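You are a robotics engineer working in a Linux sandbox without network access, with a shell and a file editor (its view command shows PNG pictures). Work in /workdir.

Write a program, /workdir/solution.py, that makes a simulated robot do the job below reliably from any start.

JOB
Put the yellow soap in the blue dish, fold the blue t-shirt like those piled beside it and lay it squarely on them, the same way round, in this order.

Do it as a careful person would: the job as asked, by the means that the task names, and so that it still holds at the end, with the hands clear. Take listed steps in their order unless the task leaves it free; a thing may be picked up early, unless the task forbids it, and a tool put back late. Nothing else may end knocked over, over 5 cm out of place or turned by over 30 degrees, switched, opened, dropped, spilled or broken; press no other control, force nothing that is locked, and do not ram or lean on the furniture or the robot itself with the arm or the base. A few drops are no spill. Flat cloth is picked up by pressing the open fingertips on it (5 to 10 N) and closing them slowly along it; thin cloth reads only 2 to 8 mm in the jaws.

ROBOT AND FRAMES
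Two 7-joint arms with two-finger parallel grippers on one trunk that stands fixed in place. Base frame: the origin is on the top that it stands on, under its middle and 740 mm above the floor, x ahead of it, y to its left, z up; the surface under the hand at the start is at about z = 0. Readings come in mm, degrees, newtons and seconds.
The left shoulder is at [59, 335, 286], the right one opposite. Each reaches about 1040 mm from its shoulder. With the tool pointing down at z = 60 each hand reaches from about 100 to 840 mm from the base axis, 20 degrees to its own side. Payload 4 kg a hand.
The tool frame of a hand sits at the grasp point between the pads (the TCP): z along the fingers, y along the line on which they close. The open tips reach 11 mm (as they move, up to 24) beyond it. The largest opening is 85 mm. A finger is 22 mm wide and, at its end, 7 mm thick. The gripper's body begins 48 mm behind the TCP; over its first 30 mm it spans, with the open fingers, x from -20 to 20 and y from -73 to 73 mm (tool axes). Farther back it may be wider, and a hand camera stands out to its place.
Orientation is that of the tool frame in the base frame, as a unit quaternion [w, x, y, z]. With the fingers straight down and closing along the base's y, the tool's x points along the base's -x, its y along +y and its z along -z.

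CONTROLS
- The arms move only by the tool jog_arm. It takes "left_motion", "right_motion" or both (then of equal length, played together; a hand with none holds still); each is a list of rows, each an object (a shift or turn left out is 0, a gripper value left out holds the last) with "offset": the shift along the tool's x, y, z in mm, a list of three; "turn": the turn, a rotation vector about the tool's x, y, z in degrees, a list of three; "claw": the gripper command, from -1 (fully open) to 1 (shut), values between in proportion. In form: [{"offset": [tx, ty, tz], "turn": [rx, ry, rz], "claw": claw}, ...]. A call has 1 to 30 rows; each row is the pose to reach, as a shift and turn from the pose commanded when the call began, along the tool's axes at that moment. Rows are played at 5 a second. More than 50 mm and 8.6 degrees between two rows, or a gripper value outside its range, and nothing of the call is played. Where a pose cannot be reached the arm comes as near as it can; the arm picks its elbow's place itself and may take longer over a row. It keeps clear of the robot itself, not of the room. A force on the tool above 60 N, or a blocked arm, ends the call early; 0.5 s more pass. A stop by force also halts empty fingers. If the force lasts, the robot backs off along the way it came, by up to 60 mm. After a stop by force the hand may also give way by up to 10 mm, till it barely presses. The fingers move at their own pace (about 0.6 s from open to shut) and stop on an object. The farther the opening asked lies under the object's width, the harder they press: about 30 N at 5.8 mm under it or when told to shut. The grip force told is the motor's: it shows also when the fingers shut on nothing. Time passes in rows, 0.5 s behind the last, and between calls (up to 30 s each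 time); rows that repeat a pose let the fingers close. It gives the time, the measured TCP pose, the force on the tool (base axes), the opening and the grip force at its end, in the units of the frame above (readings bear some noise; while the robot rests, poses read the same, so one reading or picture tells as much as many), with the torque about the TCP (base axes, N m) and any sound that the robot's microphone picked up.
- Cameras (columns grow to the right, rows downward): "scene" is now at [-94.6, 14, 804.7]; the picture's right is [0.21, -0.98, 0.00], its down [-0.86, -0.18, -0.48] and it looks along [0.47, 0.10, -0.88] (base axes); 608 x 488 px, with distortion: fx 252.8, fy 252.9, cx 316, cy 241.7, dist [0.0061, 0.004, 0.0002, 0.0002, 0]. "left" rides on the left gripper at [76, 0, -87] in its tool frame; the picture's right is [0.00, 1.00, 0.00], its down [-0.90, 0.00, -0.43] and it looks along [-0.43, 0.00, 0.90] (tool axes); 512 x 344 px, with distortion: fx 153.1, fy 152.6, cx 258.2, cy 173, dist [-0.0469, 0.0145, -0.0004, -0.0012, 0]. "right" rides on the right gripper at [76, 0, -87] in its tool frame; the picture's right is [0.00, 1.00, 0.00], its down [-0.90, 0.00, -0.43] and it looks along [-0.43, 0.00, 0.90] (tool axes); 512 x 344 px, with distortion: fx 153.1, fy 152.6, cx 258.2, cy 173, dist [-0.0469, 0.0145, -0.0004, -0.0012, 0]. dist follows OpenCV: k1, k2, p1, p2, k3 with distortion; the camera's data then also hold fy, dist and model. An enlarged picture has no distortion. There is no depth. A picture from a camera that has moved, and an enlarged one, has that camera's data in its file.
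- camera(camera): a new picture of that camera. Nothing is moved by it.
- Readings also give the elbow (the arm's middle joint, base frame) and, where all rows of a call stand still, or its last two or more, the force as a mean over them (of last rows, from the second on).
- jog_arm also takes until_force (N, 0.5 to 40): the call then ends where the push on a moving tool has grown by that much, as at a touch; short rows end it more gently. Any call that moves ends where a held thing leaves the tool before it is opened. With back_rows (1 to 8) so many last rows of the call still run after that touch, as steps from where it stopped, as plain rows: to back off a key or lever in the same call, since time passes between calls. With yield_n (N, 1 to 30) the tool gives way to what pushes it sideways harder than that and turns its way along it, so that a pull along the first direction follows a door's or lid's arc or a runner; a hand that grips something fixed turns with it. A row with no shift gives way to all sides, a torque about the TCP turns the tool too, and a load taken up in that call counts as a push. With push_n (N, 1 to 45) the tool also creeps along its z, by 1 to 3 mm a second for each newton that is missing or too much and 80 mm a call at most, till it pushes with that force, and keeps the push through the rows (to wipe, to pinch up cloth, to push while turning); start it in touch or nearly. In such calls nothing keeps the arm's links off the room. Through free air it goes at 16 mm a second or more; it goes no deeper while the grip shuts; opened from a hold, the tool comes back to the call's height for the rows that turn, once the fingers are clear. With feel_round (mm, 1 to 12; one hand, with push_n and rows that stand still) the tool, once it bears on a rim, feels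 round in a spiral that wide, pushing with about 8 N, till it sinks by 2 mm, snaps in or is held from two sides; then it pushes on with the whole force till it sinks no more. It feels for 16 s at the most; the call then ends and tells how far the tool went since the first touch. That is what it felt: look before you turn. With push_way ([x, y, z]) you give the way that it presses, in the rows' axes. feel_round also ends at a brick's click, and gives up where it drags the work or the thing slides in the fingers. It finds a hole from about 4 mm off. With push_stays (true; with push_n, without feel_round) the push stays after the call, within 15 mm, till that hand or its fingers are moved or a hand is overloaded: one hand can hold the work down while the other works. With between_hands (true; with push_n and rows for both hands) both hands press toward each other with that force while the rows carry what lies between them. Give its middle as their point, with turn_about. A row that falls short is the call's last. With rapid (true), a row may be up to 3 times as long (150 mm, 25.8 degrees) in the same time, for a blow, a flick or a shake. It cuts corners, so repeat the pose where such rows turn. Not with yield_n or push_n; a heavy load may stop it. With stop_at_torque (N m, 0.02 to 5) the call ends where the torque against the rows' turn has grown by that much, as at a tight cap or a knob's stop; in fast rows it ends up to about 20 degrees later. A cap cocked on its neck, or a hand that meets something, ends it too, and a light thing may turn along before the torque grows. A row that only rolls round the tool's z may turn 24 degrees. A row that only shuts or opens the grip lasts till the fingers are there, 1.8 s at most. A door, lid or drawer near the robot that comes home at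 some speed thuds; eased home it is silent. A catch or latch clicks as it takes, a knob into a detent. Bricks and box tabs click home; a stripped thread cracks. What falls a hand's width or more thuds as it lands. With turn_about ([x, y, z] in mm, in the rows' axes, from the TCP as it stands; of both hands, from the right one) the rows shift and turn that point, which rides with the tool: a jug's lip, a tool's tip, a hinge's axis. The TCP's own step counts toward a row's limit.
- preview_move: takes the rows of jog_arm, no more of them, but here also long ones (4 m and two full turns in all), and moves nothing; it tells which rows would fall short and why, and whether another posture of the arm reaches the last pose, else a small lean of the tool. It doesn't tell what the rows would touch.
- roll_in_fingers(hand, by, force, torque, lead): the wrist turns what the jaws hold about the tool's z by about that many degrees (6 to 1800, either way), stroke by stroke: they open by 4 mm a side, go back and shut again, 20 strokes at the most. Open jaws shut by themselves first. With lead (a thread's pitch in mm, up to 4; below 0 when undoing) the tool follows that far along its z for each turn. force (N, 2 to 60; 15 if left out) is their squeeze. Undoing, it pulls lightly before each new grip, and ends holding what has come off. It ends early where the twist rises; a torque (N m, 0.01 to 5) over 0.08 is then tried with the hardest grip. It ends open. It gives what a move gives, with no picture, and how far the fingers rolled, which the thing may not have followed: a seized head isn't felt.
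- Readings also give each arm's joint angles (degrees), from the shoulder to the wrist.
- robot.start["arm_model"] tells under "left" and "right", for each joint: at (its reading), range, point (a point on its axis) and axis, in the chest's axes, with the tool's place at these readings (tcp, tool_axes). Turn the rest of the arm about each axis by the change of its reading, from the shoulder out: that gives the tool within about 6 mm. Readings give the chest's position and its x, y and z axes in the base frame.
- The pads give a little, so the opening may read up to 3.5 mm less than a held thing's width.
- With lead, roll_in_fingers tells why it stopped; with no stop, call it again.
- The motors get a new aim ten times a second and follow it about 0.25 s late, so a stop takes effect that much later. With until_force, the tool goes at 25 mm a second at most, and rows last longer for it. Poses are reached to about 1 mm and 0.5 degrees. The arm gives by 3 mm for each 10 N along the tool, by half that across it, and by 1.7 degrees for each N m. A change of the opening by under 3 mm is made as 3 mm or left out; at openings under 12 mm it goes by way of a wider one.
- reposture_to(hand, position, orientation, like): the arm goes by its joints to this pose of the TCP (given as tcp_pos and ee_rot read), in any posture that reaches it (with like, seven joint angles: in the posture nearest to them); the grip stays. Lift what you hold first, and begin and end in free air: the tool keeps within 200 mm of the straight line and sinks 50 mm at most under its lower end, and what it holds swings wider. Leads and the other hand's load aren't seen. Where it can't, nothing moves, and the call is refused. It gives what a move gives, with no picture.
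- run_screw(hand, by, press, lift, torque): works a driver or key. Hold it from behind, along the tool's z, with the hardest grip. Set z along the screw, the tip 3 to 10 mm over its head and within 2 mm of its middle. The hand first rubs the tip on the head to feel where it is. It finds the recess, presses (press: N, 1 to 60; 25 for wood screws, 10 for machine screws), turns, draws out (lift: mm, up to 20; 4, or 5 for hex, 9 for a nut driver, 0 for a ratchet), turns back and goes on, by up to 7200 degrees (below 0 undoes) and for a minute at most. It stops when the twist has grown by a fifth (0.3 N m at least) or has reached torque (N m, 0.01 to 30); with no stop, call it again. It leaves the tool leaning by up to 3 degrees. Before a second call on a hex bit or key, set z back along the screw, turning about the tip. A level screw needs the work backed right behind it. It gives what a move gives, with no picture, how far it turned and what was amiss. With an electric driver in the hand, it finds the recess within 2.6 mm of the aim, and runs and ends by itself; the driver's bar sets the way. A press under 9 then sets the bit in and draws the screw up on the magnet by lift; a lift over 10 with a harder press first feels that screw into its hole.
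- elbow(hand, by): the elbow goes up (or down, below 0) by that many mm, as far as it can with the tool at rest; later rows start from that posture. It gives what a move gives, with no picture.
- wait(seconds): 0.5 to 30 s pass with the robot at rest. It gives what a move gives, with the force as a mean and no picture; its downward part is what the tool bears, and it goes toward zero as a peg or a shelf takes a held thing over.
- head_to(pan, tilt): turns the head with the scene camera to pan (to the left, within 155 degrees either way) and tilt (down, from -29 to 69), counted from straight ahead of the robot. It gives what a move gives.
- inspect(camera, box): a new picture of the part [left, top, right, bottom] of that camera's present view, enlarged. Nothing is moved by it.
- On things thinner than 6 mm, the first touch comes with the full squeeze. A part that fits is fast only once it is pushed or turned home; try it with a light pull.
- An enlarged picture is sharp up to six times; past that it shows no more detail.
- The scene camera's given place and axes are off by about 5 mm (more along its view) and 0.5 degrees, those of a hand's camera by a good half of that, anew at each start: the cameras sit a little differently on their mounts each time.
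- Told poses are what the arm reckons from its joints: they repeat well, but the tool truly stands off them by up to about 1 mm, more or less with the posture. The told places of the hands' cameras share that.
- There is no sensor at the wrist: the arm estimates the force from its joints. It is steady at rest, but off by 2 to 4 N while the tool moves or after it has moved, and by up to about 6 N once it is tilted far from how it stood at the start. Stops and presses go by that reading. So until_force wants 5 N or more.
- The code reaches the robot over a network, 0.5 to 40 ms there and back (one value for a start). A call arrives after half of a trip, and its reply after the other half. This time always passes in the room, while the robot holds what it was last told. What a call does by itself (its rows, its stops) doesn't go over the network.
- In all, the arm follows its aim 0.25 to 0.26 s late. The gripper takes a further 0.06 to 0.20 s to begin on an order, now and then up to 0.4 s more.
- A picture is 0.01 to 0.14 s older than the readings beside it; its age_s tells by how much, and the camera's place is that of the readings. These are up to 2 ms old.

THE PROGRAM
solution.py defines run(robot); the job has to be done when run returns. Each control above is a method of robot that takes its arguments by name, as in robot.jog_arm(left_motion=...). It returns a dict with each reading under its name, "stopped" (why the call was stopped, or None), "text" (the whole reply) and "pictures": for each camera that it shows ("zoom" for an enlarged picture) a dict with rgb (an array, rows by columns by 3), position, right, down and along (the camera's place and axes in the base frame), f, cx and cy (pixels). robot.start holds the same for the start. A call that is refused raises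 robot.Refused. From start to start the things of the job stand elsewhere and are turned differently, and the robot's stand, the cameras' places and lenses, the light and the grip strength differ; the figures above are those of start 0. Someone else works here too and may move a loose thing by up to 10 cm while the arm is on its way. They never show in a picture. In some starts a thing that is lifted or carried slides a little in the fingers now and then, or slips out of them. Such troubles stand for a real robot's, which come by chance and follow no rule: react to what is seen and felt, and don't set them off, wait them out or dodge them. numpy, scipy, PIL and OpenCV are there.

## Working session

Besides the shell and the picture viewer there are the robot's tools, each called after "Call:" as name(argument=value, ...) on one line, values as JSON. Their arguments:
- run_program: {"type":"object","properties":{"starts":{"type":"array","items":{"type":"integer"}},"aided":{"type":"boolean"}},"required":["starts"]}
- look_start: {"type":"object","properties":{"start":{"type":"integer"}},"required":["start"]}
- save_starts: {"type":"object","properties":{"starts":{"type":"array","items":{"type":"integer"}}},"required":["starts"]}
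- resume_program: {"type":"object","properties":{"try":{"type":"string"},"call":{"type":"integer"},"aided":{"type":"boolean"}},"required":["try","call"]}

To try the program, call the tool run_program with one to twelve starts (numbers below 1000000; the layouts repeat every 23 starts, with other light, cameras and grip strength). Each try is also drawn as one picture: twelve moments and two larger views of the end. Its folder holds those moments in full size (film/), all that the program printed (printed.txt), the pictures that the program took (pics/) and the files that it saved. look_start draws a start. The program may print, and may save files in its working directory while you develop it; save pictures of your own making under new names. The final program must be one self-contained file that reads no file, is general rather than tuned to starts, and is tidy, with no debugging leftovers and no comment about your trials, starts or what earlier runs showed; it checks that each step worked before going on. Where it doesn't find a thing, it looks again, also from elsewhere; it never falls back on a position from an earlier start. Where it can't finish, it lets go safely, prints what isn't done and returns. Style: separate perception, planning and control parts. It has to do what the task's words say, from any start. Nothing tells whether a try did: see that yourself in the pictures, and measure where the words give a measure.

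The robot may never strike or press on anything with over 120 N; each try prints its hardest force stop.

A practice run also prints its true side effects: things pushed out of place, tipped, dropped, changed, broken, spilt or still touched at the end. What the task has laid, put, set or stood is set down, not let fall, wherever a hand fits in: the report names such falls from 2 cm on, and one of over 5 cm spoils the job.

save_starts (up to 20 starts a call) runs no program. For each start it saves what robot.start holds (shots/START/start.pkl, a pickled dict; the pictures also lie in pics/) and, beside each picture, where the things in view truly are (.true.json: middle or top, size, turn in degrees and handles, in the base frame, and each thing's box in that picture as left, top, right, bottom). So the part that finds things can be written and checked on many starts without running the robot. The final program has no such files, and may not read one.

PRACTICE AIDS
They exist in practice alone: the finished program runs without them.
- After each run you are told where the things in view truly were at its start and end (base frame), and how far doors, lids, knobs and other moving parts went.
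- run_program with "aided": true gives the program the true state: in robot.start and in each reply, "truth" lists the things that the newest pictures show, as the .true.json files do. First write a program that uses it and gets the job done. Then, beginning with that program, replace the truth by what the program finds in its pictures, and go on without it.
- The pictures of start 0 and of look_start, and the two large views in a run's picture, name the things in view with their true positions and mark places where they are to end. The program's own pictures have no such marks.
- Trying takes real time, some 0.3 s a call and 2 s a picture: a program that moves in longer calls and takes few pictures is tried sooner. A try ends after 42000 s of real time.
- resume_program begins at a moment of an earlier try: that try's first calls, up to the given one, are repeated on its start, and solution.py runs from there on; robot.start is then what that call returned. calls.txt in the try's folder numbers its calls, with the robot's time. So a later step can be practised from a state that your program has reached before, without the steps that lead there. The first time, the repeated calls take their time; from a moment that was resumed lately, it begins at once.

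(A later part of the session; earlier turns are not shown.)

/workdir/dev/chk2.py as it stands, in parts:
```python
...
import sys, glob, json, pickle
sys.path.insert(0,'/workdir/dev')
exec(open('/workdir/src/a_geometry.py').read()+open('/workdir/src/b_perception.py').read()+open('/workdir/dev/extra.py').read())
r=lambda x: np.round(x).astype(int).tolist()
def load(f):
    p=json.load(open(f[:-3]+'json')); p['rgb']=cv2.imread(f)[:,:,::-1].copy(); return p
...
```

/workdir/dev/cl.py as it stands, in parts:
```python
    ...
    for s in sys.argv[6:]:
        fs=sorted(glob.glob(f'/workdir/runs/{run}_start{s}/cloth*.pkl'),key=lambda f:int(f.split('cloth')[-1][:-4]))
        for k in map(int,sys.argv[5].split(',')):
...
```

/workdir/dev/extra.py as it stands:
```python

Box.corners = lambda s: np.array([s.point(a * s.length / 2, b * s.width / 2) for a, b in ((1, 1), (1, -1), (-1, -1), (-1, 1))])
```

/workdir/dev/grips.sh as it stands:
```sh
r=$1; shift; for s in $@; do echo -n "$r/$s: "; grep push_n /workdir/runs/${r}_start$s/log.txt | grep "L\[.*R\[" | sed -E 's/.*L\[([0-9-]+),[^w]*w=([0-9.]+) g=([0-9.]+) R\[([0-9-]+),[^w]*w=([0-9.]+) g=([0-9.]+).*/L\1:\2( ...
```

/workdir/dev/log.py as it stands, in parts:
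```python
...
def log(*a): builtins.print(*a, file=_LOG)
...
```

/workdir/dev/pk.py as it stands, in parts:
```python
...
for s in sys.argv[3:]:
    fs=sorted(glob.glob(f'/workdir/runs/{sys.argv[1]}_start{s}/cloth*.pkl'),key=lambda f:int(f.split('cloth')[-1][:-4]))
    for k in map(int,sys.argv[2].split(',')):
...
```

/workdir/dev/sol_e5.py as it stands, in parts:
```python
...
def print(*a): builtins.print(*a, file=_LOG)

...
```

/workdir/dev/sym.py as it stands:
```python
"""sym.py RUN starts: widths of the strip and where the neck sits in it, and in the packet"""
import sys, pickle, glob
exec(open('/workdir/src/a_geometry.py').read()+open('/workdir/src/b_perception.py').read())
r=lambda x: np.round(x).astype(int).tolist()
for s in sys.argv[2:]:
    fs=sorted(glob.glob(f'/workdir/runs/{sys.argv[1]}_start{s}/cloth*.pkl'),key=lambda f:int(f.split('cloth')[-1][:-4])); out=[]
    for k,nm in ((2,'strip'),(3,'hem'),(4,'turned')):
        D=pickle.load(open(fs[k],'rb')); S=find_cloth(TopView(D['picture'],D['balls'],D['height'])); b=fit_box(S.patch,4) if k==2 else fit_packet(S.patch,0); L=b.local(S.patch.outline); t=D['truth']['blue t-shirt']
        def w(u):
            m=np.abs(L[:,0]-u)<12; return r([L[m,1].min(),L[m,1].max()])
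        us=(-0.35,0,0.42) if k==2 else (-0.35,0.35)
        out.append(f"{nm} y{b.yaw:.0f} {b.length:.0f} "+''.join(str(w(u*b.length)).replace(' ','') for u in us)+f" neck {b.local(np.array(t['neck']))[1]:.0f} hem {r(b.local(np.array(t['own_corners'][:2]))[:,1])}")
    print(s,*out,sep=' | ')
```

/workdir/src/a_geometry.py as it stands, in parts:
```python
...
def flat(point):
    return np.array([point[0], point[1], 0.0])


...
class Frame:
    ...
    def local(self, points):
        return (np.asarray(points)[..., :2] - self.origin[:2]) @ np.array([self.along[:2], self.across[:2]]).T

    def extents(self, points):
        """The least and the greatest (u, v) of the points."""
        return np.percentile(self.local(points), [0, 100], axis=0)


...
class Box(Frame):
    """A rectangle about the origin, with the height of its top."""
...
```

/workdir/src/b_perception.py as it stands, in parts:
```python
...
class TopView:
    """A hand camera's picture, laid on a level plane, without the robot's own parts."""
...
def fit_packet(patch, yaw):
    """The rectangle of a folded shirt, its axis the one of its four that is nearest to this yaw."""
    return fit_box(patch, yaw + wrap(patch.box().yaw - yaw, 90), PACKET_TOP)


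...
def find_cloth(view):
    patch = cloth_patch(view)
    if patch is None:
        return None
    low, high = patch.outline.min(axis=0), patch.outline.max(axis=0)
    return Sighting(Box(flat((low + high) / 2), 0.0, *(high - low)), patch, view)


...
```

Call:
run_program(starts=[0,2,5,6,8,10,11,13,14,16,17,19], aided=true)

```text
start 0: the program ran to its end; ended at 387 s after 123 calls; force stops 0; side effects: none; picture: runs/021_start0/film.png
truly, at the start (base frame, mm): yellow soap middle [492.0, 411.0, 15.0], turned 65.0 degrees; stain soap dish top [495.0, 570.0, 4.0], turned 90.0 degrees; blue t-shirt middle [301.0, 69.0, 2.0], its own corners (two of the hem, then the upper outer ends) [[547.0, 269.0, 2.0], [573.0, -94.0, 3.0], [193.0, -213.0, 3.0], [155.0, 334.0, 3.0]], the middle of its top edge [78.0, 54.0, 2.0], 100% lying open; blue dish middle [495.0, 570.0, 11.0], turned 90.0 degrees; folded red t-shirt middle [199.0, 526.0, 31.0], turned 95.0 degrees; folded white t-shirt middle [197.0, 531.0, 10.0], turned 92.0 degrees
truly, at the end (base frame, mm): yellow soap middle [494.0, 570.0, 19.0], turned -180.0 degrees; stain soap dish top [495.0, 570.0, 4.0], turned 90.0 degrees; blue t-shirt middle [209.0, 528.0, 54.0], its own corners (two of the hem, then the upper outer ends) [[102.0, 458.0, 45.0], [119.0, 604.0, 45.0], [143.0, 507.0, 55.0], [173.0, 550.0, 46.0]], the middle of its top edge [81.0, 511.0, 43.0], 29% lying open; blue dish middle [495.0, 570.0, 11.0], turned 90.0 degrees; folded red t-shirt middle [199.0, 526.0, 31.0], turned 95.0 degrees; folded white t-shirt middle [197.0, 531.0, 10.0], turned 92.0 degrees

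start 2: the program ran to its end; ended at 362 s after 121 calls; force stops 0; side effects: none; picture: runs/021_start2/film.png
truly, at the start (base frame, mm): yellow soap middle [479.0, 376.0, 15.0], turned 100.0 degrees; stain soap dish top [495.0, 570.0, 4.0], turned 90.0 degrees; blue t-shirt middle [301.0, 69.0, 2.0], its own corners (two of the hem, then the upper outer ends) [[547.0, 269.0, 2.0], [573.0, -94.0, 3.0], [193.0, -213.0, 3.0], [155.0, 334.0, 3.0]], the middle of its top edge [78.0, 54.0, 2.0], 100% lying open; blue dish middle [495.0, 570.0, 11.0], turned 90.0 degrees; folded red t-shirt middle [266.0, 541.0, 31.0], turned 76.0 degrees; folded white t-shirt middle [270.0, 552.0, 10.0], turned 73.0 degrees
truly, at the end (base frame, mm): yellow soap middle [495.0, 568.0, 19.0], turned 180.0 degrees; stain soap dish top [495.0, 570.0, 4.0], turned 90.0 degrees; blue t-shirt middle [273.0, 540.0, 54.0], its own corners (two of the hem, then the upper outer ends) [[156.0, 487.0, 46.0], [197.0, 629.0, 58.0], [212.0, 531.0, 64.0], [238.0, 593.0, 54.0]], the middle of its top edge [153.0, 580.0, 43.0], 30% lying open; folded red t-shirt middle [266.0, 541.0, 31.0], turned 76.0 degrees; folded white t-shirt middle [270.0, 552.0, 10.0], turned 73.0 degrees; blue dish middle [495.0, 570.0, 11.0], turned 90.0 degrees

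start 5: the program ran to its end; ended at 362 s after 123 calls; force stops 0; side effects: none; picture: runs/021_start5/film.png
truly, at the start (base frame, mm): yellow soap middle [496.0, 413.0, 15.0], turned 75.0 degrees; stain soap dish top [495.0, 570.0, 4.0], turned 90.0 degrees; blue t-shirt middle [301.0, 69.0, 2.0], its own corners (two of the hem, then the upper outer ends) [[547.0, 270.0, 2.0], [573.0, -94.0, 3.0], [194.0, -213.0, 3.0], [155.0, 334.0, 3.0]], the middle of its top edge [78.0, 54.0, 2.0], 100% lying open; folded red t-shirt middle [248.0, 542.0, 31.0], turned 122.0 degrees; blue dish middle [495.0, 570.0, 11.0], turned 90.0 degrees; folded white t-shirt middle [246.0, 550.0, 10.0], turned 119.0 degrees
truly, at the end (base frame, mm): yellow soap middle [496.0, 568.0, 19.0], turned -180.0 degrees; stain soap dish top [495.0, 570.0, 4.0], turned 90.0 degrees; blue t-shirt middle [260.0, 547.0, 55.0], its own corners (two of the hem, then the upper outer ends) [[206.0, 427.0, 47.0], [145.0, 547.0, 46.0], [222.0, 497.0, 56.0], [195.0, 564.0, 53.0]], the middle of its top edge [162.0, 472.0, 43.0], 28% lying open; folded red t-shirt middle [248.0, 542.0, 31.0], turned 122.0 degrees; blue dish middle [495.0, 570.0, 11.0], turned 90.0 degrees; folded white t-shirt middle [246.0, 550.0, 10.0], turned 119.0 degrees

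start 6: the program ran to its end; ended at 346 s after 123 calls; force stops 0; side effects: none; picture: runs/021_start6/film.png
truly, at the start (base frame, mm): yellow soap middle [500.0, 337.0, 15.0], turned 95.0 degrees; stain soap dish top [495.0, 570.0, 4.0], turned 90.0 degrees; blue t-shirt middle [301.0, 69.0, 2.0], its own corners (two of the hem, then the upper outer ends) [[547.0, 270.0, 2.0], [573.0, -94.0, 3.0], [194.0, -213.0, 3.0], [155.0, 334.0, 3.0]], the middle of its top edge [78.0, 54.0, 2.0], 100% lying open; blue dish middle [495.0, 570.0, 11.0], turned 90.0 degrees; folded red t-shirt middle [268.0, 514.0, 31.0], turned 75.0 degrees; folded white t-shirt middle [272.0, 524.0, 10.0], turned 72.0 degrees
truly, at the end (base frame, mm): yellow soap middle [498.0, 568.0, 19.0], turned 180.0 degrees; stain soap dish top [496.0, 570.0, 4.0], turned 90.0 degrees; blue t-shirt middle [281.0, 511.0, 54.0], its own corners (two of the hem, then the upper outer ends) [[151.0, 489.0, 50.0], [198.0, 601.0, 46.0], [223.0, 485.0, 61.0], [246.0, 560.0, 56.0]], the middle of its top edge [164.0, 554.0, 43.0], 28% lying open; folded red t-shirt middle [268.0, 514.0, 31.0], turned 75.0 degrees; folded white t-shirt middle [272.0, 524.0, 10.0], turned 72.0 degrees; blue dish middle [496.0, 570.0, 11.0], turned 90.0 degrees

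start 8: the program ran to its end; ended at 356 s after 124 calls; force stops 0; side effects: none; picture: runs/021_start8/film.png
truly, at the start (base frame, mm): yellow soap middle [451.0, 337.0, 15.0], turned 118.0 degrees; stain soap dish top [495.0, 570.0, 4.0], turned 90.0 degrees; blue t-shirt middle [301.0, 69.0, 2.0], its own corners (two of the hem, then the upper outer ends) [[547.0, 269.0, 2.0], [573.0, -94.0, 3.0], [193.0, -213.0, 3.0], [155.0, 334.0, 3.0]], the middle of its top edge [78.0, 54.0, 2.0], 100% lying open; folded red t-shirt middle [261.0, 531.0, 31.0], turned 104.0 degrees; blue dish middle [495.0, 570.0, 11.0], turned 90.0 degrees; folded white t-shirt middle [259.0, 533.0, 10.0], turned 101.0 degrees
truly, at the end (base frame, mm): yellow soap middle [500.0, 570.0, 19.0], turned -179.0 degrees; stain soap dish top [497.0, 570.0, 4.0], turned 90.0 degrees; blue t-shirt middle [279.0, 536.0, 57.0], its own corners (two of the hem, then the upper outer ends) [[198.0, 461.0, 45.0], [200.0, 554.0, 43.0], [256.0, 474.0, 60.0], [231.0, 572.0, 55.0]], the middle of its top edge [152.0, 522.0, 43.0], 25% lying open; folded red t-shirt middle [261.0, 531.0, 31.0], turned 104.0 degrees; folded white t-shirt middle [259.0, 533.0, 10.0], turned 101.0 degrees; blue dish middle [497.0, 570.0, 11.0], turned 90.0 degrees

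start 10: the program ran to its end; ended at 382 s after 126 calls; force stops 0; side effects: none; picture: runs/021_start10/film.png
truly, at the start (base frame, mm): yellow soap middle [436.0, 415.0, 15.0], turned 83.0 degrees; stain soap dish top [495.0, 570.0, 4.0], turned 90.0 degrees; blue t-shirt middle [301.0, 69.0, 2.0], its own corners (two of the hem, then the upper outer ends) [[547.0, 270.0, 2.0], [573.0, -94.0, 3.0], [194.0, -213.0, 3.0], [155.0, 334.0, 3.0]], the middle of its top edge [78.0, 54.0, 2.0], 100% lying open; blue dish middle [495.0, 570.0, 11.0], turned 90.0 degrees; folded red t-shirt middle [210.0, 531.0, 31.0], turned 91.0 degrees; folded white t-shirt middle [212.0, 539.0, 10.0], turned 88.0 degrees
truly, at the end (base frame, mm): yellow soap middle [501.0, 569.0, 19.0], turned -179.0 degrees; stain soap dish top [498.0, 570.0, 4.0], turned 90.0 degrees; blue t-shirt middle [223.0, 532.0, 54.0], its own corners (two of the hem, then the upper outer ends) [[122.0, 459.0, 45.0], [130.0, 584.0, 46.0], [166.0, 505.0, 60.0], [167.0, 549.0, 46.0]], the middle of its top edge [97.0, 541.0, 43.0], 29% lying open; blue dish middle [498.0, 570.0, 11.0], turned 90.0 degrees; folded red t-shirt middle [210.0, 531.0, 31.0], turned 91.0 degrees; folded white t-shirt middle [212.0, 539.0, 10.0], turned 88.0 degrees

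start 11: the program ran to its end; ended at 339 s after 121 calls; force stops 0; side effects: none; picture: runs/021_start11/film.png
truly, at the start (base frame, mm): yellow soap middle [480.0, 402.0, 15.0], turned 113.0 degrees; stain soap dish top [495.0, 570.0, 4.0], turned 90.0 degrees; blue t-shirt middle [301.0, 69.0, 2.0], its own corners (two of the hem, then the upper outer ends) [[547.0, 269.0, 2.0], [573.0, -94.0, 3.0], [193.0, -213.0, 3.0], [155.0, 334.0, 3.0]], the middle of its top edge [78.0, 54.0, 2.0], 100% lying open; folded red t-shirt middle [252.0, 528.0, 31.0], turned 95.0 degrees; folded white t-shirt middle [250.0, 533.0, 10.0], turned 92.0 degrees; blue dish middle [495.0, 570.0, 11.0], turned 90.0 degrees
truly, at the end (base frame, mm): yellow soap middle [498.0, 568.0, 19.0], turned 180.0 degrees; stain soap dish top [496.0, 570.0, 4.0], turned 90.0 degrees; blue t-shirt middle [272.0, 526.0, 55.0], its own corners (two of the hem, then the upper outer ends) [[177.0, 461.0, 46.0], [185.0, 575.0, 45.0], [207.0, 479.0, 61.0], [245.0, 556.0, 46.0]], the middle of its top edge [138.0, 519.0, 44.0], 27% lying open; folded red t-shirt middle [252.0, 528.0, 31.0], turned 95.0 degrees; folded white t-shirt middle [250.0, 533.0, 10.0], turned 92.0 degrees; blue dish middle [496.0, 570.0, 11.0], turned 90.0 degrees

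start 13: the program ran to its end; ended at 293 s after 103 calls; force stops 0; side effects: none; picture: runs/021_start13/film.png
truly, at the start (base frame, mm): yellow soap middle [497.0, 340.0, 15.0], turned 123.0 degrees; stain soap dish top [495.0, 570.0, 4.0], turned 90.0 degrees; blue t-shirt middle [301.0, 69.0, 2.0], its own corners (two of the hem, then the upper outer ends) [[547.0, 270.0, 2.0], [573.0, -94.0, 3.0], [194.0, -213.0, 3.0], [155.0, 334.0, 3.0]], the middle of its top edge [78.0, 54.0, 2.0], 100% lying open; blue dish middle [495.0, 570.0, 11.0], turned 90.0 degrees; folded red t-shirt middle [252.0, 561.0, 31.0], turned 60.0 degrees; folded white t-shirt middle [258.0, 563.0, 10.0], turned 57.0 degrees
truly, at the end (base frame, mm): yellow soap middle [490.0, 571.0, 19.0], turned 180.0 degrees; stain soap dish top [492.0, 570.0, 4.0], turned 90.0 degrees; blue t-shirt middle [253.0, 555.0, 55.0], its own corners (two of the hem, then the upper outer ends) [[134.0, 551.0, 46.0], [202.0, 665.0, 54.0], [194.0, 544.0, 55.0], [218.0, 610.0, 50.0]], the middle of its top edge [150.0, 629.0, 38.0], 29% lying open; folded red t-shirt middle [252.0, 561.0, 31.0], turned 60.0 degrees; blue dish middle [492.0, 570.0, 11.0], turned 90.0 degrees; folded white t-shirt middle [258.0, 563.0, 10.0], turned 57.0 degrees

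start 14: the program ran to its end; ended at 390 s after 126 calls; force stops 0; side effects: none; picture: runs/021_start14/film.png
truly, at the start (base frame, mm): yellow soap middle [470.0, 434.0, 15.0], turned 75.0 degrees; stain soap dish top [495.0, 570.0, 4.0], turned 90.0 degrees; blue t-shirt middle [301.0, 69.0, 2.0], its own corners (two of the hem, then the upper outer ends) [[547.0, 269.0, 2.0], [573.0, -94.0, 3.0], [193.0, -213.0, 3.0], [155.0, 334.0, 3.0]], the middle of its top edge [78.0, 54.0, 2.0], 100% lying open; blue dish middle [495.0, 570.0, 11.0], turned 90.0 degrees; folded red t-shirt middle [220.0, 522.0, 31.0], turned 105.0 degrees; folded white t-shirt middle [217.0, 524.0, 10.0], turned 102.0 degrees
truly, at the end (base frame, mm): yellow soap middle [492.0, 572.0, 19.0], turned 180.0 degrees; stain soap dish top [493.0, 570.0, 4.0], turned 90.0 degrees; blue t-shirt middle [238.0, 526.0, 55.0], its own corners (two of the hem, then the upper outer ends) [[143.0, 438.0, 46.0], [136.0, 560.0, 48.0], [204.0, 479.0, 53.0], [181.0, 555.0, 49.0]], the middle of its top edge [116.0, 499.0, 43.0], 28% lying open; folded red t-shirt middle [219.0, 522.0, 31.0], turned 105.0 degrees; blue dish middle [493.0, 570.0, 11.0], turned 90.0 degrees; folded white t-shirt middle [217.0, 524.0, 10.0], turned 102.0 degrees

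start 16: the program ran to its end; ended at 380 s after 121 calls; force stops 0; side effects: none; picture: runs/021_start16/film.png
truly, at the start (base frame, mm): yellow soap middle [478.0, 393.0, 15.0], turned 86.0 degrees; stain soap dish top [495.0, 570.0, 4.0], turned 90.0 degrees; blue t-shirt middle [301.0, 69.0, 2.0], its own corners (two of the hem, then the upper outer ends) [[547.0, 269.0, 2.0], [573.0, -94.0, 3.0], [193.0, -213.0, 3.0], [155.0, 334.0, 3.0]], the middle of its top edge [78.0, 54.0, 2.0], 100% lying open; blue dish middle [495.0, 570.0, 11.0], turned 90.0 degrees; folded red t-shirt middle [227.0, 518.0, 31.0], turned 84.0 degrees; folded white t-shirt middle [230.0, 531.0, 10.0], turned 81.0 degrees
truly, at the end (base frame, mm): yellow soap middle [487.0, 569.0, 19.0], turned 180.0 degrees; stain soap dish top [491.0, 570.0, 4.0], turned 89.0 degrees; blue t-shirt middle [234.0, 507.0, 55.0], its own corners (two of the hem, then the upper outer ends) [[124.0, 439.0, 45.0], [168.0, 589.0, 48.0], [175.0, 486.0, 52.0], [168.0, 546.0, 46.0]], the middle of its top edge [103.0, 533.0, 37.0], 29% lying open; folded red t-shirt middle [227.0, 518.0, 31.0], turned 84.0 degrees; blue dish middle [491.0, 570.0, 11.0], turned 89.0 degrees; folded white t-shirt middle [230.0, 531.0, 10.0], turned 81.0 degrees

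start 17: the program ran to its end; ended at 352 s after 122 calls; force stops 0; side effects: none; picture: runs/021_start17/film.png
truly, at the start (base frame, mm): yellow soap middle [522.0, 422.0, 15.0], turned 103.0 degrees; stain soap dish top [495.0, 570.0, 4.0], turned 90.0 degrees; blue t-shirt middle [301.0, 69.0, 2.0], its own corners (two of the hem, then the upper outer ends) [[547.0, 269.0, 2.0], [573.0, -94.0, 3.0], [193.0, -213.0, 3.0], [155.0, 334.0, 3.0]], the middle of its top edge [78.0, 54.0, 2.0], 100% lying open; blue dish middle [495.0, 570.0, 11.0], turned 90.0 degrees; folded red t-shirt middle [247.0, 552.0, 31.0], turned 113.0 degrees; folded white t-shirt middle [244.0, 558.0, 10.0], turned 111.0 degrees
truly, at the end (base frame, mm): yellow soap middle [497.0, 569.0, 19.0], turned -179.0 degrees; stain soap dish top [496.0, 570.0, 4.0], turned 90.0 degrees; blue t-shirt middle [259.0, 556.0, 55.0], its own corners (two of the hem, then the upper outer ends) [[180.0, 459.0, 48.0], [146.0, 568.0, 47.0], [218.0, 517.0, 63.0], [216.0, 562.0, 46.0]], the middle of its top edge [149.0, 495.0, 43.0], 28% lying open; folded red t-shirt middle [247.0, 552.0, 31.0], turned 113.0 degrees; blue dish middle [496.0, 570.0, 11.0], turned 90.0 degrees; folded white t-shirt middle [244.0, 558.0, 10.0], turned 111.0 degrees

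start 19: the program ran to its end; ended at 341 s after 123 calls; force stops 0; side effects: none; picture: runs/021_start19/film.png
truly, at the start (base frame, mm): yellow soap middle [530.0, 360.0, 15.0], turned 65.0 degrees; stain soap dish top [495.0, 570.0, 4.0], turned 90.0 degrees; blue t-shirt middle [301.0, 69.0, 2.0], its own corners (two of the hem, then the upper outer ends) [[547.0, 270.0, 2.0], [573.0, -94.0, 3.0], [194.0, -213.0, 3.0], [155.0, 334.0, 3.0]], the middle of its top edge [78.0, 54.0, 2.0], 100% lying open; blue dish middle [495.0, 570.0, 11.0], turned 90.0 degrees; folded red t-shirt middle [248.0, 544.0, 31.0], turned 105.0 degrees; folded white t-shirt middle [246.0, 546.0, 10.0], turned 103.0 degrees
truly, at the end (base frame, mm): yellow soap middle [493.0, 569.0, 19.0], turned 180.0 degrees; stain soap dish top [494.0, 570.0, 4.0], turned 90.0 degrees; blue t-shirt middle [261.0, 544.0, 55.0], its own corners (two of the hem, then the upper outer ends) [[200.0, 447.0, 46.0], [182.0, 570.0, 45.0], [211.0, 494.0, 65.0], [207.0, 572.0, 59.0]], the middle of its top edge [134.0, 505.0, 43.0], 28% lying open; folded red t-shirt middle [248.0, 544.0, 31.0], turned 105.0 degrees; blue dish middle [494.0, 570.0, 11.0], turned 90.0 degrees; folded white t-shirt middle [246.0, 546.0, 10.0], turned 103.0 degrees
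```

```bash
cd /workdir; S="0 2 5 6 8 10 11 13 14 16 17 19"; cat > dev/sq.py <<'EOF'
"""sq.py RUN starts: the packet on the pile in each sighting from the sixth on"""
import sys, glob, pickle
sys.path.insert(0,'/workdir/dev')
from chk2 import *
for s in sys.argv[2:]:
    d=f'/workdir/runs/{sys.argv[1]}_start{s}'; fs=sorted(glob.glob(d+'/cloth*.pkl'),key=lambda f:int(f.split('cloth')[-1][:-4])); out=[]
    for f in fs[5:]:
        D=pickle.load(open(f,'rb')); pi=D['truth']['folded red t-shirt']; t=D['truth']['blue t-shirt']; P=Box(flat(pi['centre']),pi['yaw']-90,233,210,41)
        S=find_cloth(TopView(D['picture'],D['balls'],57)); b=fit_packet(S.patch,P.yaw); E=P.extents(S.patch.outline)
        out.append(f"{r(P.local(b.origin))} {b.yaw-P.yaw:.0f}d {b.length:.0f}x{b.width:.0f} z{t['top_z']:.0f} c{r(P.local(np.array(t['centre'])))} n{r(P.local(np.array(t['neck'])))}".replace(', ',','))
    print(s,*out,f"ext {r([-E[0,0]-122,E[1,0]-122,-E[0,1]-107.5,E[1,1]-107.5])}",sep=' | ')
    print('     ',*[l.strip() for l in open(d+'/log.txt') if l.startswith(('TURN','FAULT','Trace'))][1:])
EOF
python dev/sq.py 021 $S; python dev/cl.py 021 6 300 170 6,-1 $S; grep -A3 TURN runs/021_start5/log.txt | tail -0; grep push_n runs/021_start{5,8,11}/log.txt | tail -20 | cut -c1-130 | grep 'w=8'
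```

```text
0 | [4,2] 0d 247x220 z86 c[11,0] n[-119,-6] | [4,3] -0d 246x219 z89 c[10,1] n[-118,-5] | [3,3] -0d 245x219 z89 c[10,1] n[-119,-5] | ext [6, 6, 2, 12]
      TURN [-6, 1] -2.4 TURN [-6, 1] -2.0
2 | [2,-1] -5d 238x229 z80 c[9,1] n[-119,14] | [2,-1] -5d 238x230 z81 c[9,1] n[-118,12] | [2,-1] -4d 239x229 z82 c[7,1] n[-119,11] | ext [3, 3, 17, 15]
      TURN [-2, 0] 4.5 TURN [-2, 1] 4.4
5 | [12,-3] 2d 239x212 z79 c[17,-3] n[-108,-14] | [12,-3] 1d 238x211 z80 c[15,-2] n[-109,-13] | [10,-2] 1d 237x211 z80 c[13,-2] n[-110,-14] | ext [0, 8, 11, 1]
      TURN [-10, 4] -3.5 TURN [-10, 4] -2.7
6 | [13,3] -3d 239x212 z77 c[16,0] n[-107,12] | [11,3] -3d 238x211 z75 c[14,1] n[-110,12] | [10,3] -3d 238x211 z76 c[13,0] n[-111,12] | ext [-3, 11, -3, 7]
      TURN [-11, -1] 2.5 TURN [-8, -1] 1.9
8 | [16,7] -3d 242x199 z85 c[24,1] n[-105,19] | [13,6] -3d 242x199 z82 c[21,1] n[-106,18] | [11,6] -3d 240x199 z84 c[19,0] n[-108,18] | ext [-2, 11, -5, 2]
      TURN [-13, -3] 1.2 TURN [-11, -2] 1.4
10 | [13,9] -0d 245x230 z80 c[15,1] n[-111,12] | [13,8] -1d 246x229 z76 c[14,1] n[-112,12] | [12,8] -1d 246x229 z77 c[13,1] n[-113,12] | ext [3, 14, 5, 24]
      TURN [-10, -3] -1.9 TURN [-10, -3] -1.1
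11 | [16,-2] 0d 244x203 z83 c[25,-5] n[-111,-1] | [12,-1] 0d 242x203 z86 c[21,-4] n[-113,0] | [11,0] 0d 241x203 z85 c[20,-4] n[-114,1] | ext [-2, 12, 1, -4]
      TURN [-14, 4] -2.3 TURN [-11, 3] -2.3
13 | [0,-5] -2d 238x217 z77 c[4,-5] n[-122,8] | ext [6, -1, 10, 3]
     
14 | [14,2] -0d 236x212 z81 c[21,-2] n[-106,3] | [14,2] -0d 234x211 z82 c[20,-1] n[-104,4] | [13,2] 0d 233x210 z85 c[19,-1] n[-105,4] | ext [-7, 12, 2, 5]
      TURN [-13, 1] -0.9 TURN [-13, 0] -1.0
16 | [3,-15] -1d 245x220 z82 c[8,-11] n[-124,-1] | [3,-15] -1d 245x219 z84 c[8,-10] n[-125,0] | [3,-14] -1d 246x218 z84 c[8,-10] n[-125,2] | ext [0, 8, 22, -4]
      TURN [-3, 9] -0.1 TURN [-3, 8] 0.1
17 | [11,4] 4d 239x213 z79 c[16,-1] n[-108,-19] | [8,4] 2d 238x214 z83 c[14,0] n[-112,-15] | [7,4] 2d 238x213 z84 c[13,-1] n[-112,-14] | ext [1, 7, 4, 5]
      TURN [-10, 3] -4.4 TURN [-7, 3] -3.4
19 | [6,-7] -0d 244x214 z85 c[15,-5] n[-120,-9] | [5,-6] -0d 244x210 z81 c[14,-4] n[-119,-8] | [4,-5] -0d 244x209 z81 c[13,-3] n[-120,-8] | ext [6, 6, 9, 0]
      TURN [-6, 5] -0.3 TURN [-6, 5] -0.4
runs/021_start5/log.txt:81 jog t=225.2 real=3445 R[429, 101, 18] F[-4, -3, 12] w=86.8 g=1.1 E121 push_n 
runs/021_start5/log.txt:96 jog t=281.7 real=4210 L[346, 168, 33] F[-4, 0, 9] w=8.8 g=20.3 R[334, 36, 33] F[-2, 0, 10] w=7.2 g=18.0
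runs/021_start5/log.txt:109 jog t=329.6 real=5512 L[252, 546, 59] F[6, 3, 9] w=86.8 g=1.7 E228 push_n 
runs/021_start5/log.txt:117 jog t=347.9 real=5753 L[251, 546, 59] F[7, 1, 8] w=86.8 g=0.8 E226 push_n 
runs/021_start8/log.txt:82 jog t=225.8 real=3294 R[436, 101, 20] F[-2, -2, 9] w=87.1 g=1.3 E120 push_n 
runs/021_start8/log.txt:110 jog t=325.7 real=5329 L[266, 539, 62] F[8, 2, 8] w=85.7 g=0.9 E233 push_n 
runs/021_start8/log.txt:118 jog t=342.7 real=5559 L[266, 538, 61] F[6, 2, 9] w=85.9 g=0.7 E229 push_n 
runs/021_start11/log.txt:79 jog t=206.8 real=3326 R[437, 101, 19] F[-2, -1, 8] w=87.2 g=3.4 E118 push_n 
runs/021_start11/log.txt:94 jog t=260.3 real=4023 L[363, 176, 33] F[0, 2, 9] w=7.6 g=24.6 R[358, 36, 33] F[-3, 2, 9] w=8.8 g=16.9 
runs/021_start11/log.txt:107 jog t=304.5 real=5384 L[255, 530, 61] F[2, -1, 8] w=85.6 g=0.3 E227 push_n 
runs/021_start11/log.txt:115 jog t=324.9 real=5623 L[255, 530, 61] F[4, 0, 7] w=85.2 g=0.0 E229 push_n 
```

View /workdir/dev/m.png

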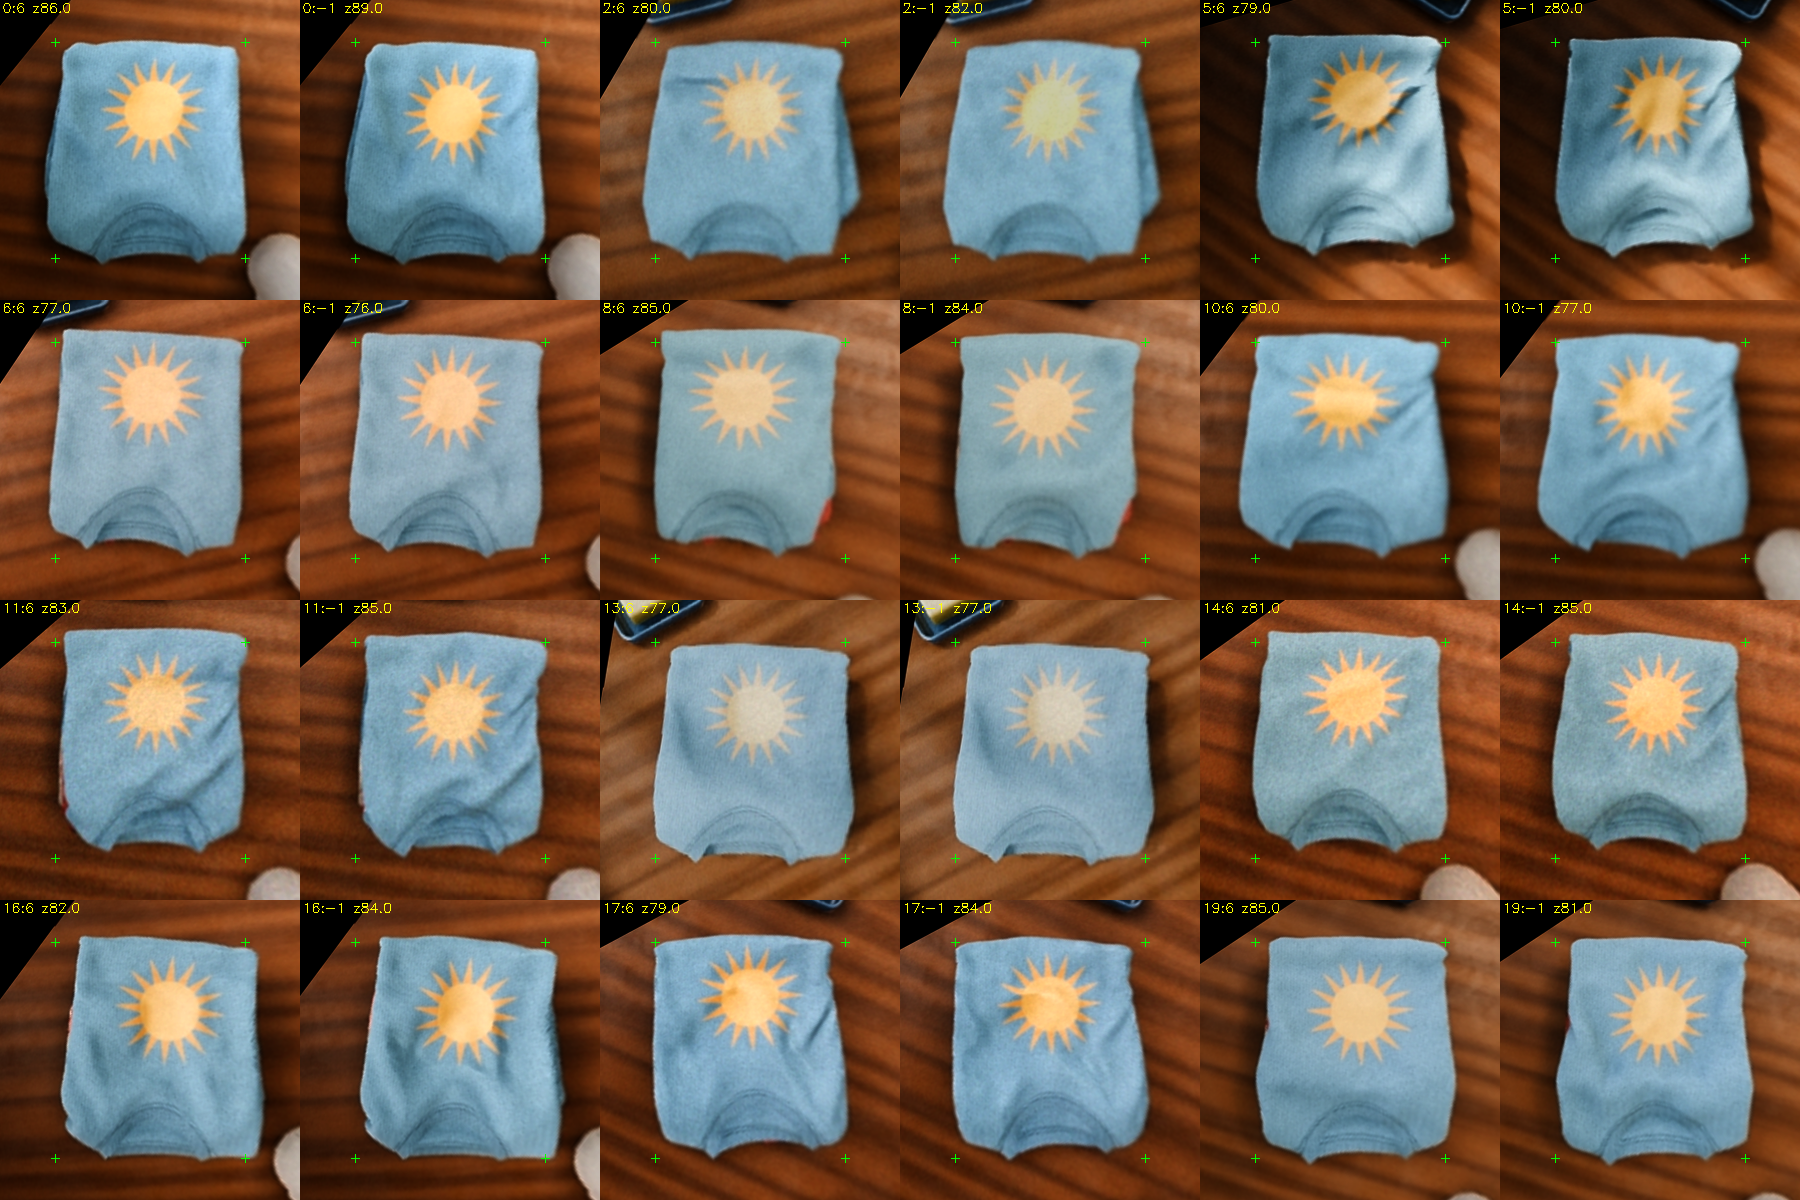

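```bash
cd /workdir; S="0 2 5 6 8 10 11 13 14 16 17 19"; python dev/sym.py 021 $S; python dev/chk2.py 021 $S | cut -c1-150; python dev/cl.py 021 4 440 190 3,4,5,6 2 10 8; grep "push_n" runs/021_start2/log.txt | cut -c1-150
```

```text
0 | strip y2 484 [-105,105][-105,102][-98,99] neck 6 hem [21, -24] | hem y1 240 [-103,101][-104,102] neck 8 hem [31, -37] | turned y-6 238 [-102,102][-98,101] neck -8 hem [-32, 31]
2 | strip y2 484 [-105,107][-103,102][-96,96] neck 12 hem [16, -21] | hem y4 241 [-106,105][-102,106] neck 7 hem [28, -26] | turned y-4 237 [-103,101][-104,102] neck -3 hem [-22, 26]
5 | strip y5 481 [-102,102][-99,99][-96,102] neck 17 hem [24, -27] | hem y3 237 [-98,101][-100,102] neck 6 hem [28, -33] | turned y-5 237 [-102,99][-101,94] neck -7 hem [-30, 29]
6 | strip y2 485 [-104,103][-103,102][-103,100] neck -3 hem [28, -37] | hem y3 238 [-103,103][-106,105] neck -2 hem [30, -42] | turned y-4 239 [-104,105][-101,101] neck -1 hem [-33, 37]
8 | strip y3 487 [-96,98][-99,98][-97,97] neck -9 hem [20, -30] | hem y4 235 [-99,102][-102,102] neck -3 hem [36, -28] | turned y-4 236 [-100,101][-102,96] neck -5 hem [-42, 17]
10 | strip y3 484 [-108,108][-106,104][-102,100] neck 6 hem [25, -27] | hem y5 233 [-109,108][-106,107] neck 4 hem [43, -24] | turned y-6 233 [-105,106][-106,105] neck -3 hem [-38, 20]
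11 | strip y3 486 [-104,106][-104,103][-101,102] neck 2 hem [26, -29] | hem y2 236 [-106,109][-107,108] neck 5 hem [26, -42] | turned y-5 236 [-106,105][-107,102] neck -9 hem [-27, 36]
13 | strip y2 485 [-103,105][-105,103][-103,103] neck -1 hem [31, -32] | hem y4 236 [-109,107][-108,106] neck -8 hem [42, -27] | turned y-5 236 [-105,105][-107,107] neck 6 hem [-44, 23]
14 | strip y3 487 [-108,107][-103,102][-99,99] neck 8 hem [21, -25] | hem y3 241 [-104,107][-102,105] neck 2 hem [31, -28] | turned y-3 239 [-103,100][-105,99] neck -0 hem [-30, 25]
16 | strip y3 484 [-105,105][-101,99][-97,97] neck 13 hem [22, -26] | hem y4 235 [-102,103][-102,105] neck 7 hem [22, -35] | turned y-3 233 [-104,100][-102,98] neck -10 hem [-23, 24]
17 | strip y8 484 [-108,108][-104,104][-101,98] neck 2 hem [20, -31] | hem y6 241 [-107,109][-106,106] neck 5 hem [18, -39] | turned y-6 242 [-105,104][-105,99] neck -7 hem [-20, 30]
19 | strip y4 488 [-107,107][-105,105][-105,101] neck 7 hem [23, -33] | hem y5 240 [-104,106][-107,107] neck 7 hem [29, -42] | turned y-5 241 [-103,103][-108,104] neck -9 hem [-29, 36]
0 pile [233, 214] low [-11, -9] high [13, 8] size [24, 17] fit [245, 219] [16, 9] yaw 2 stick 8 None
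2 pile [236, 212] low [-8, -17] high [6, 17] size [14, 34] fit [239, 229] [6, 20] yaw -4 stick 12 None
5 pile [236, 217] low [-7, -12] high [10, -1] size [17, 11] fit [237, 211] [3, -1] yaw 3 stick 9 None
6 pile [240, 215] low [-2, 1] high [9, 4] size [11, 3] fit [238, 211] [2, 0] yaw -2 stick 4 None
8 pile [239, 217] low [-3, 4] high [11, -4] size [14, -9] fit [240, 199] [5, -13] yaw -1 stick 6 None
10 pile [233, 215] low [-10, -12] high [17, 18] size [27, 29] fit [246, 229] [15, 18] yaw 1 stick 8 None
11 pile [236, 215] low [-6, 0] high [14, -5] size [20, -5] fit [241, 203] [8, -7] yaw 2 stick 7 None
13 pile [233, 210] low [-9, -12] high [6, 6] size [15, 18] fit [238, 217] [9, 12] yaw -1 stick 6 None
14 pile [233, 212] low [0, -6] high [15, 4] size [15, 10] fit [233, 210] [3, 3] yaw 1 stick 6 None
16 pile [241, 217] low [-3, -15] high [8, 1] size [12, 16] fit [246, 218] [8, 5] yaw 0 stick 8 None
17 pile [237, 216] low [-6, -11] high [9, -2] size [15, 9] fit [238, 213] [4, 2] yaw 3 stick 7 None
19 pile [237, 216] low [-10, -7] high [9, 2] size [19, 8] fit [244, 209] [11, -1] yaw 0 stick 8 None
44 jog t=113.6 real=544 L[222, -184, 26] F[2, -4, 6] w=4.3 g=4.8 R[554, -74, 26] F[-1, -3, 9] w=4.1 g=31.2 E203 push_n 
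56 jog t=147.1 real=958 L[540, 181, 26] F[1, 0, 8] w=4.3 g=5.9 R[203, 253, 26] F[1, 0, 7] w=4.9 g=6.7 E425 push_n 
68 jog t=183.9 real=1850 L[534, 91, 27] F[2, -1, 7] w=6.7 g=15.0 R[539, -52, 27] F[2, 0, 6] w=6.1 g=10.6 E320 push_n 
79 jog t=220.9 real=3449 R[431, 100, 19] F[-4, -2, 11] w=86.7 g=2.7 E120 push_n 
94 jog t=273.3 real=4176 L[353, 165, 32] F[-3, -3, 7] w=8.4 g=14.3 R[340, 26, 32] F[-4, 1, 8] w=6.7 g=14.4 E291 push_n 
107 jog t=323.6 real=5489 L[267, 541, 59] F[0, -3, 11] w=86.1 g=1.1 E240 push_n 
115 jog t=345.5 real=5732 L[266, 541, 59] F[0, -3, 8] w=86.1 g=1.4 E240 push_n 
```

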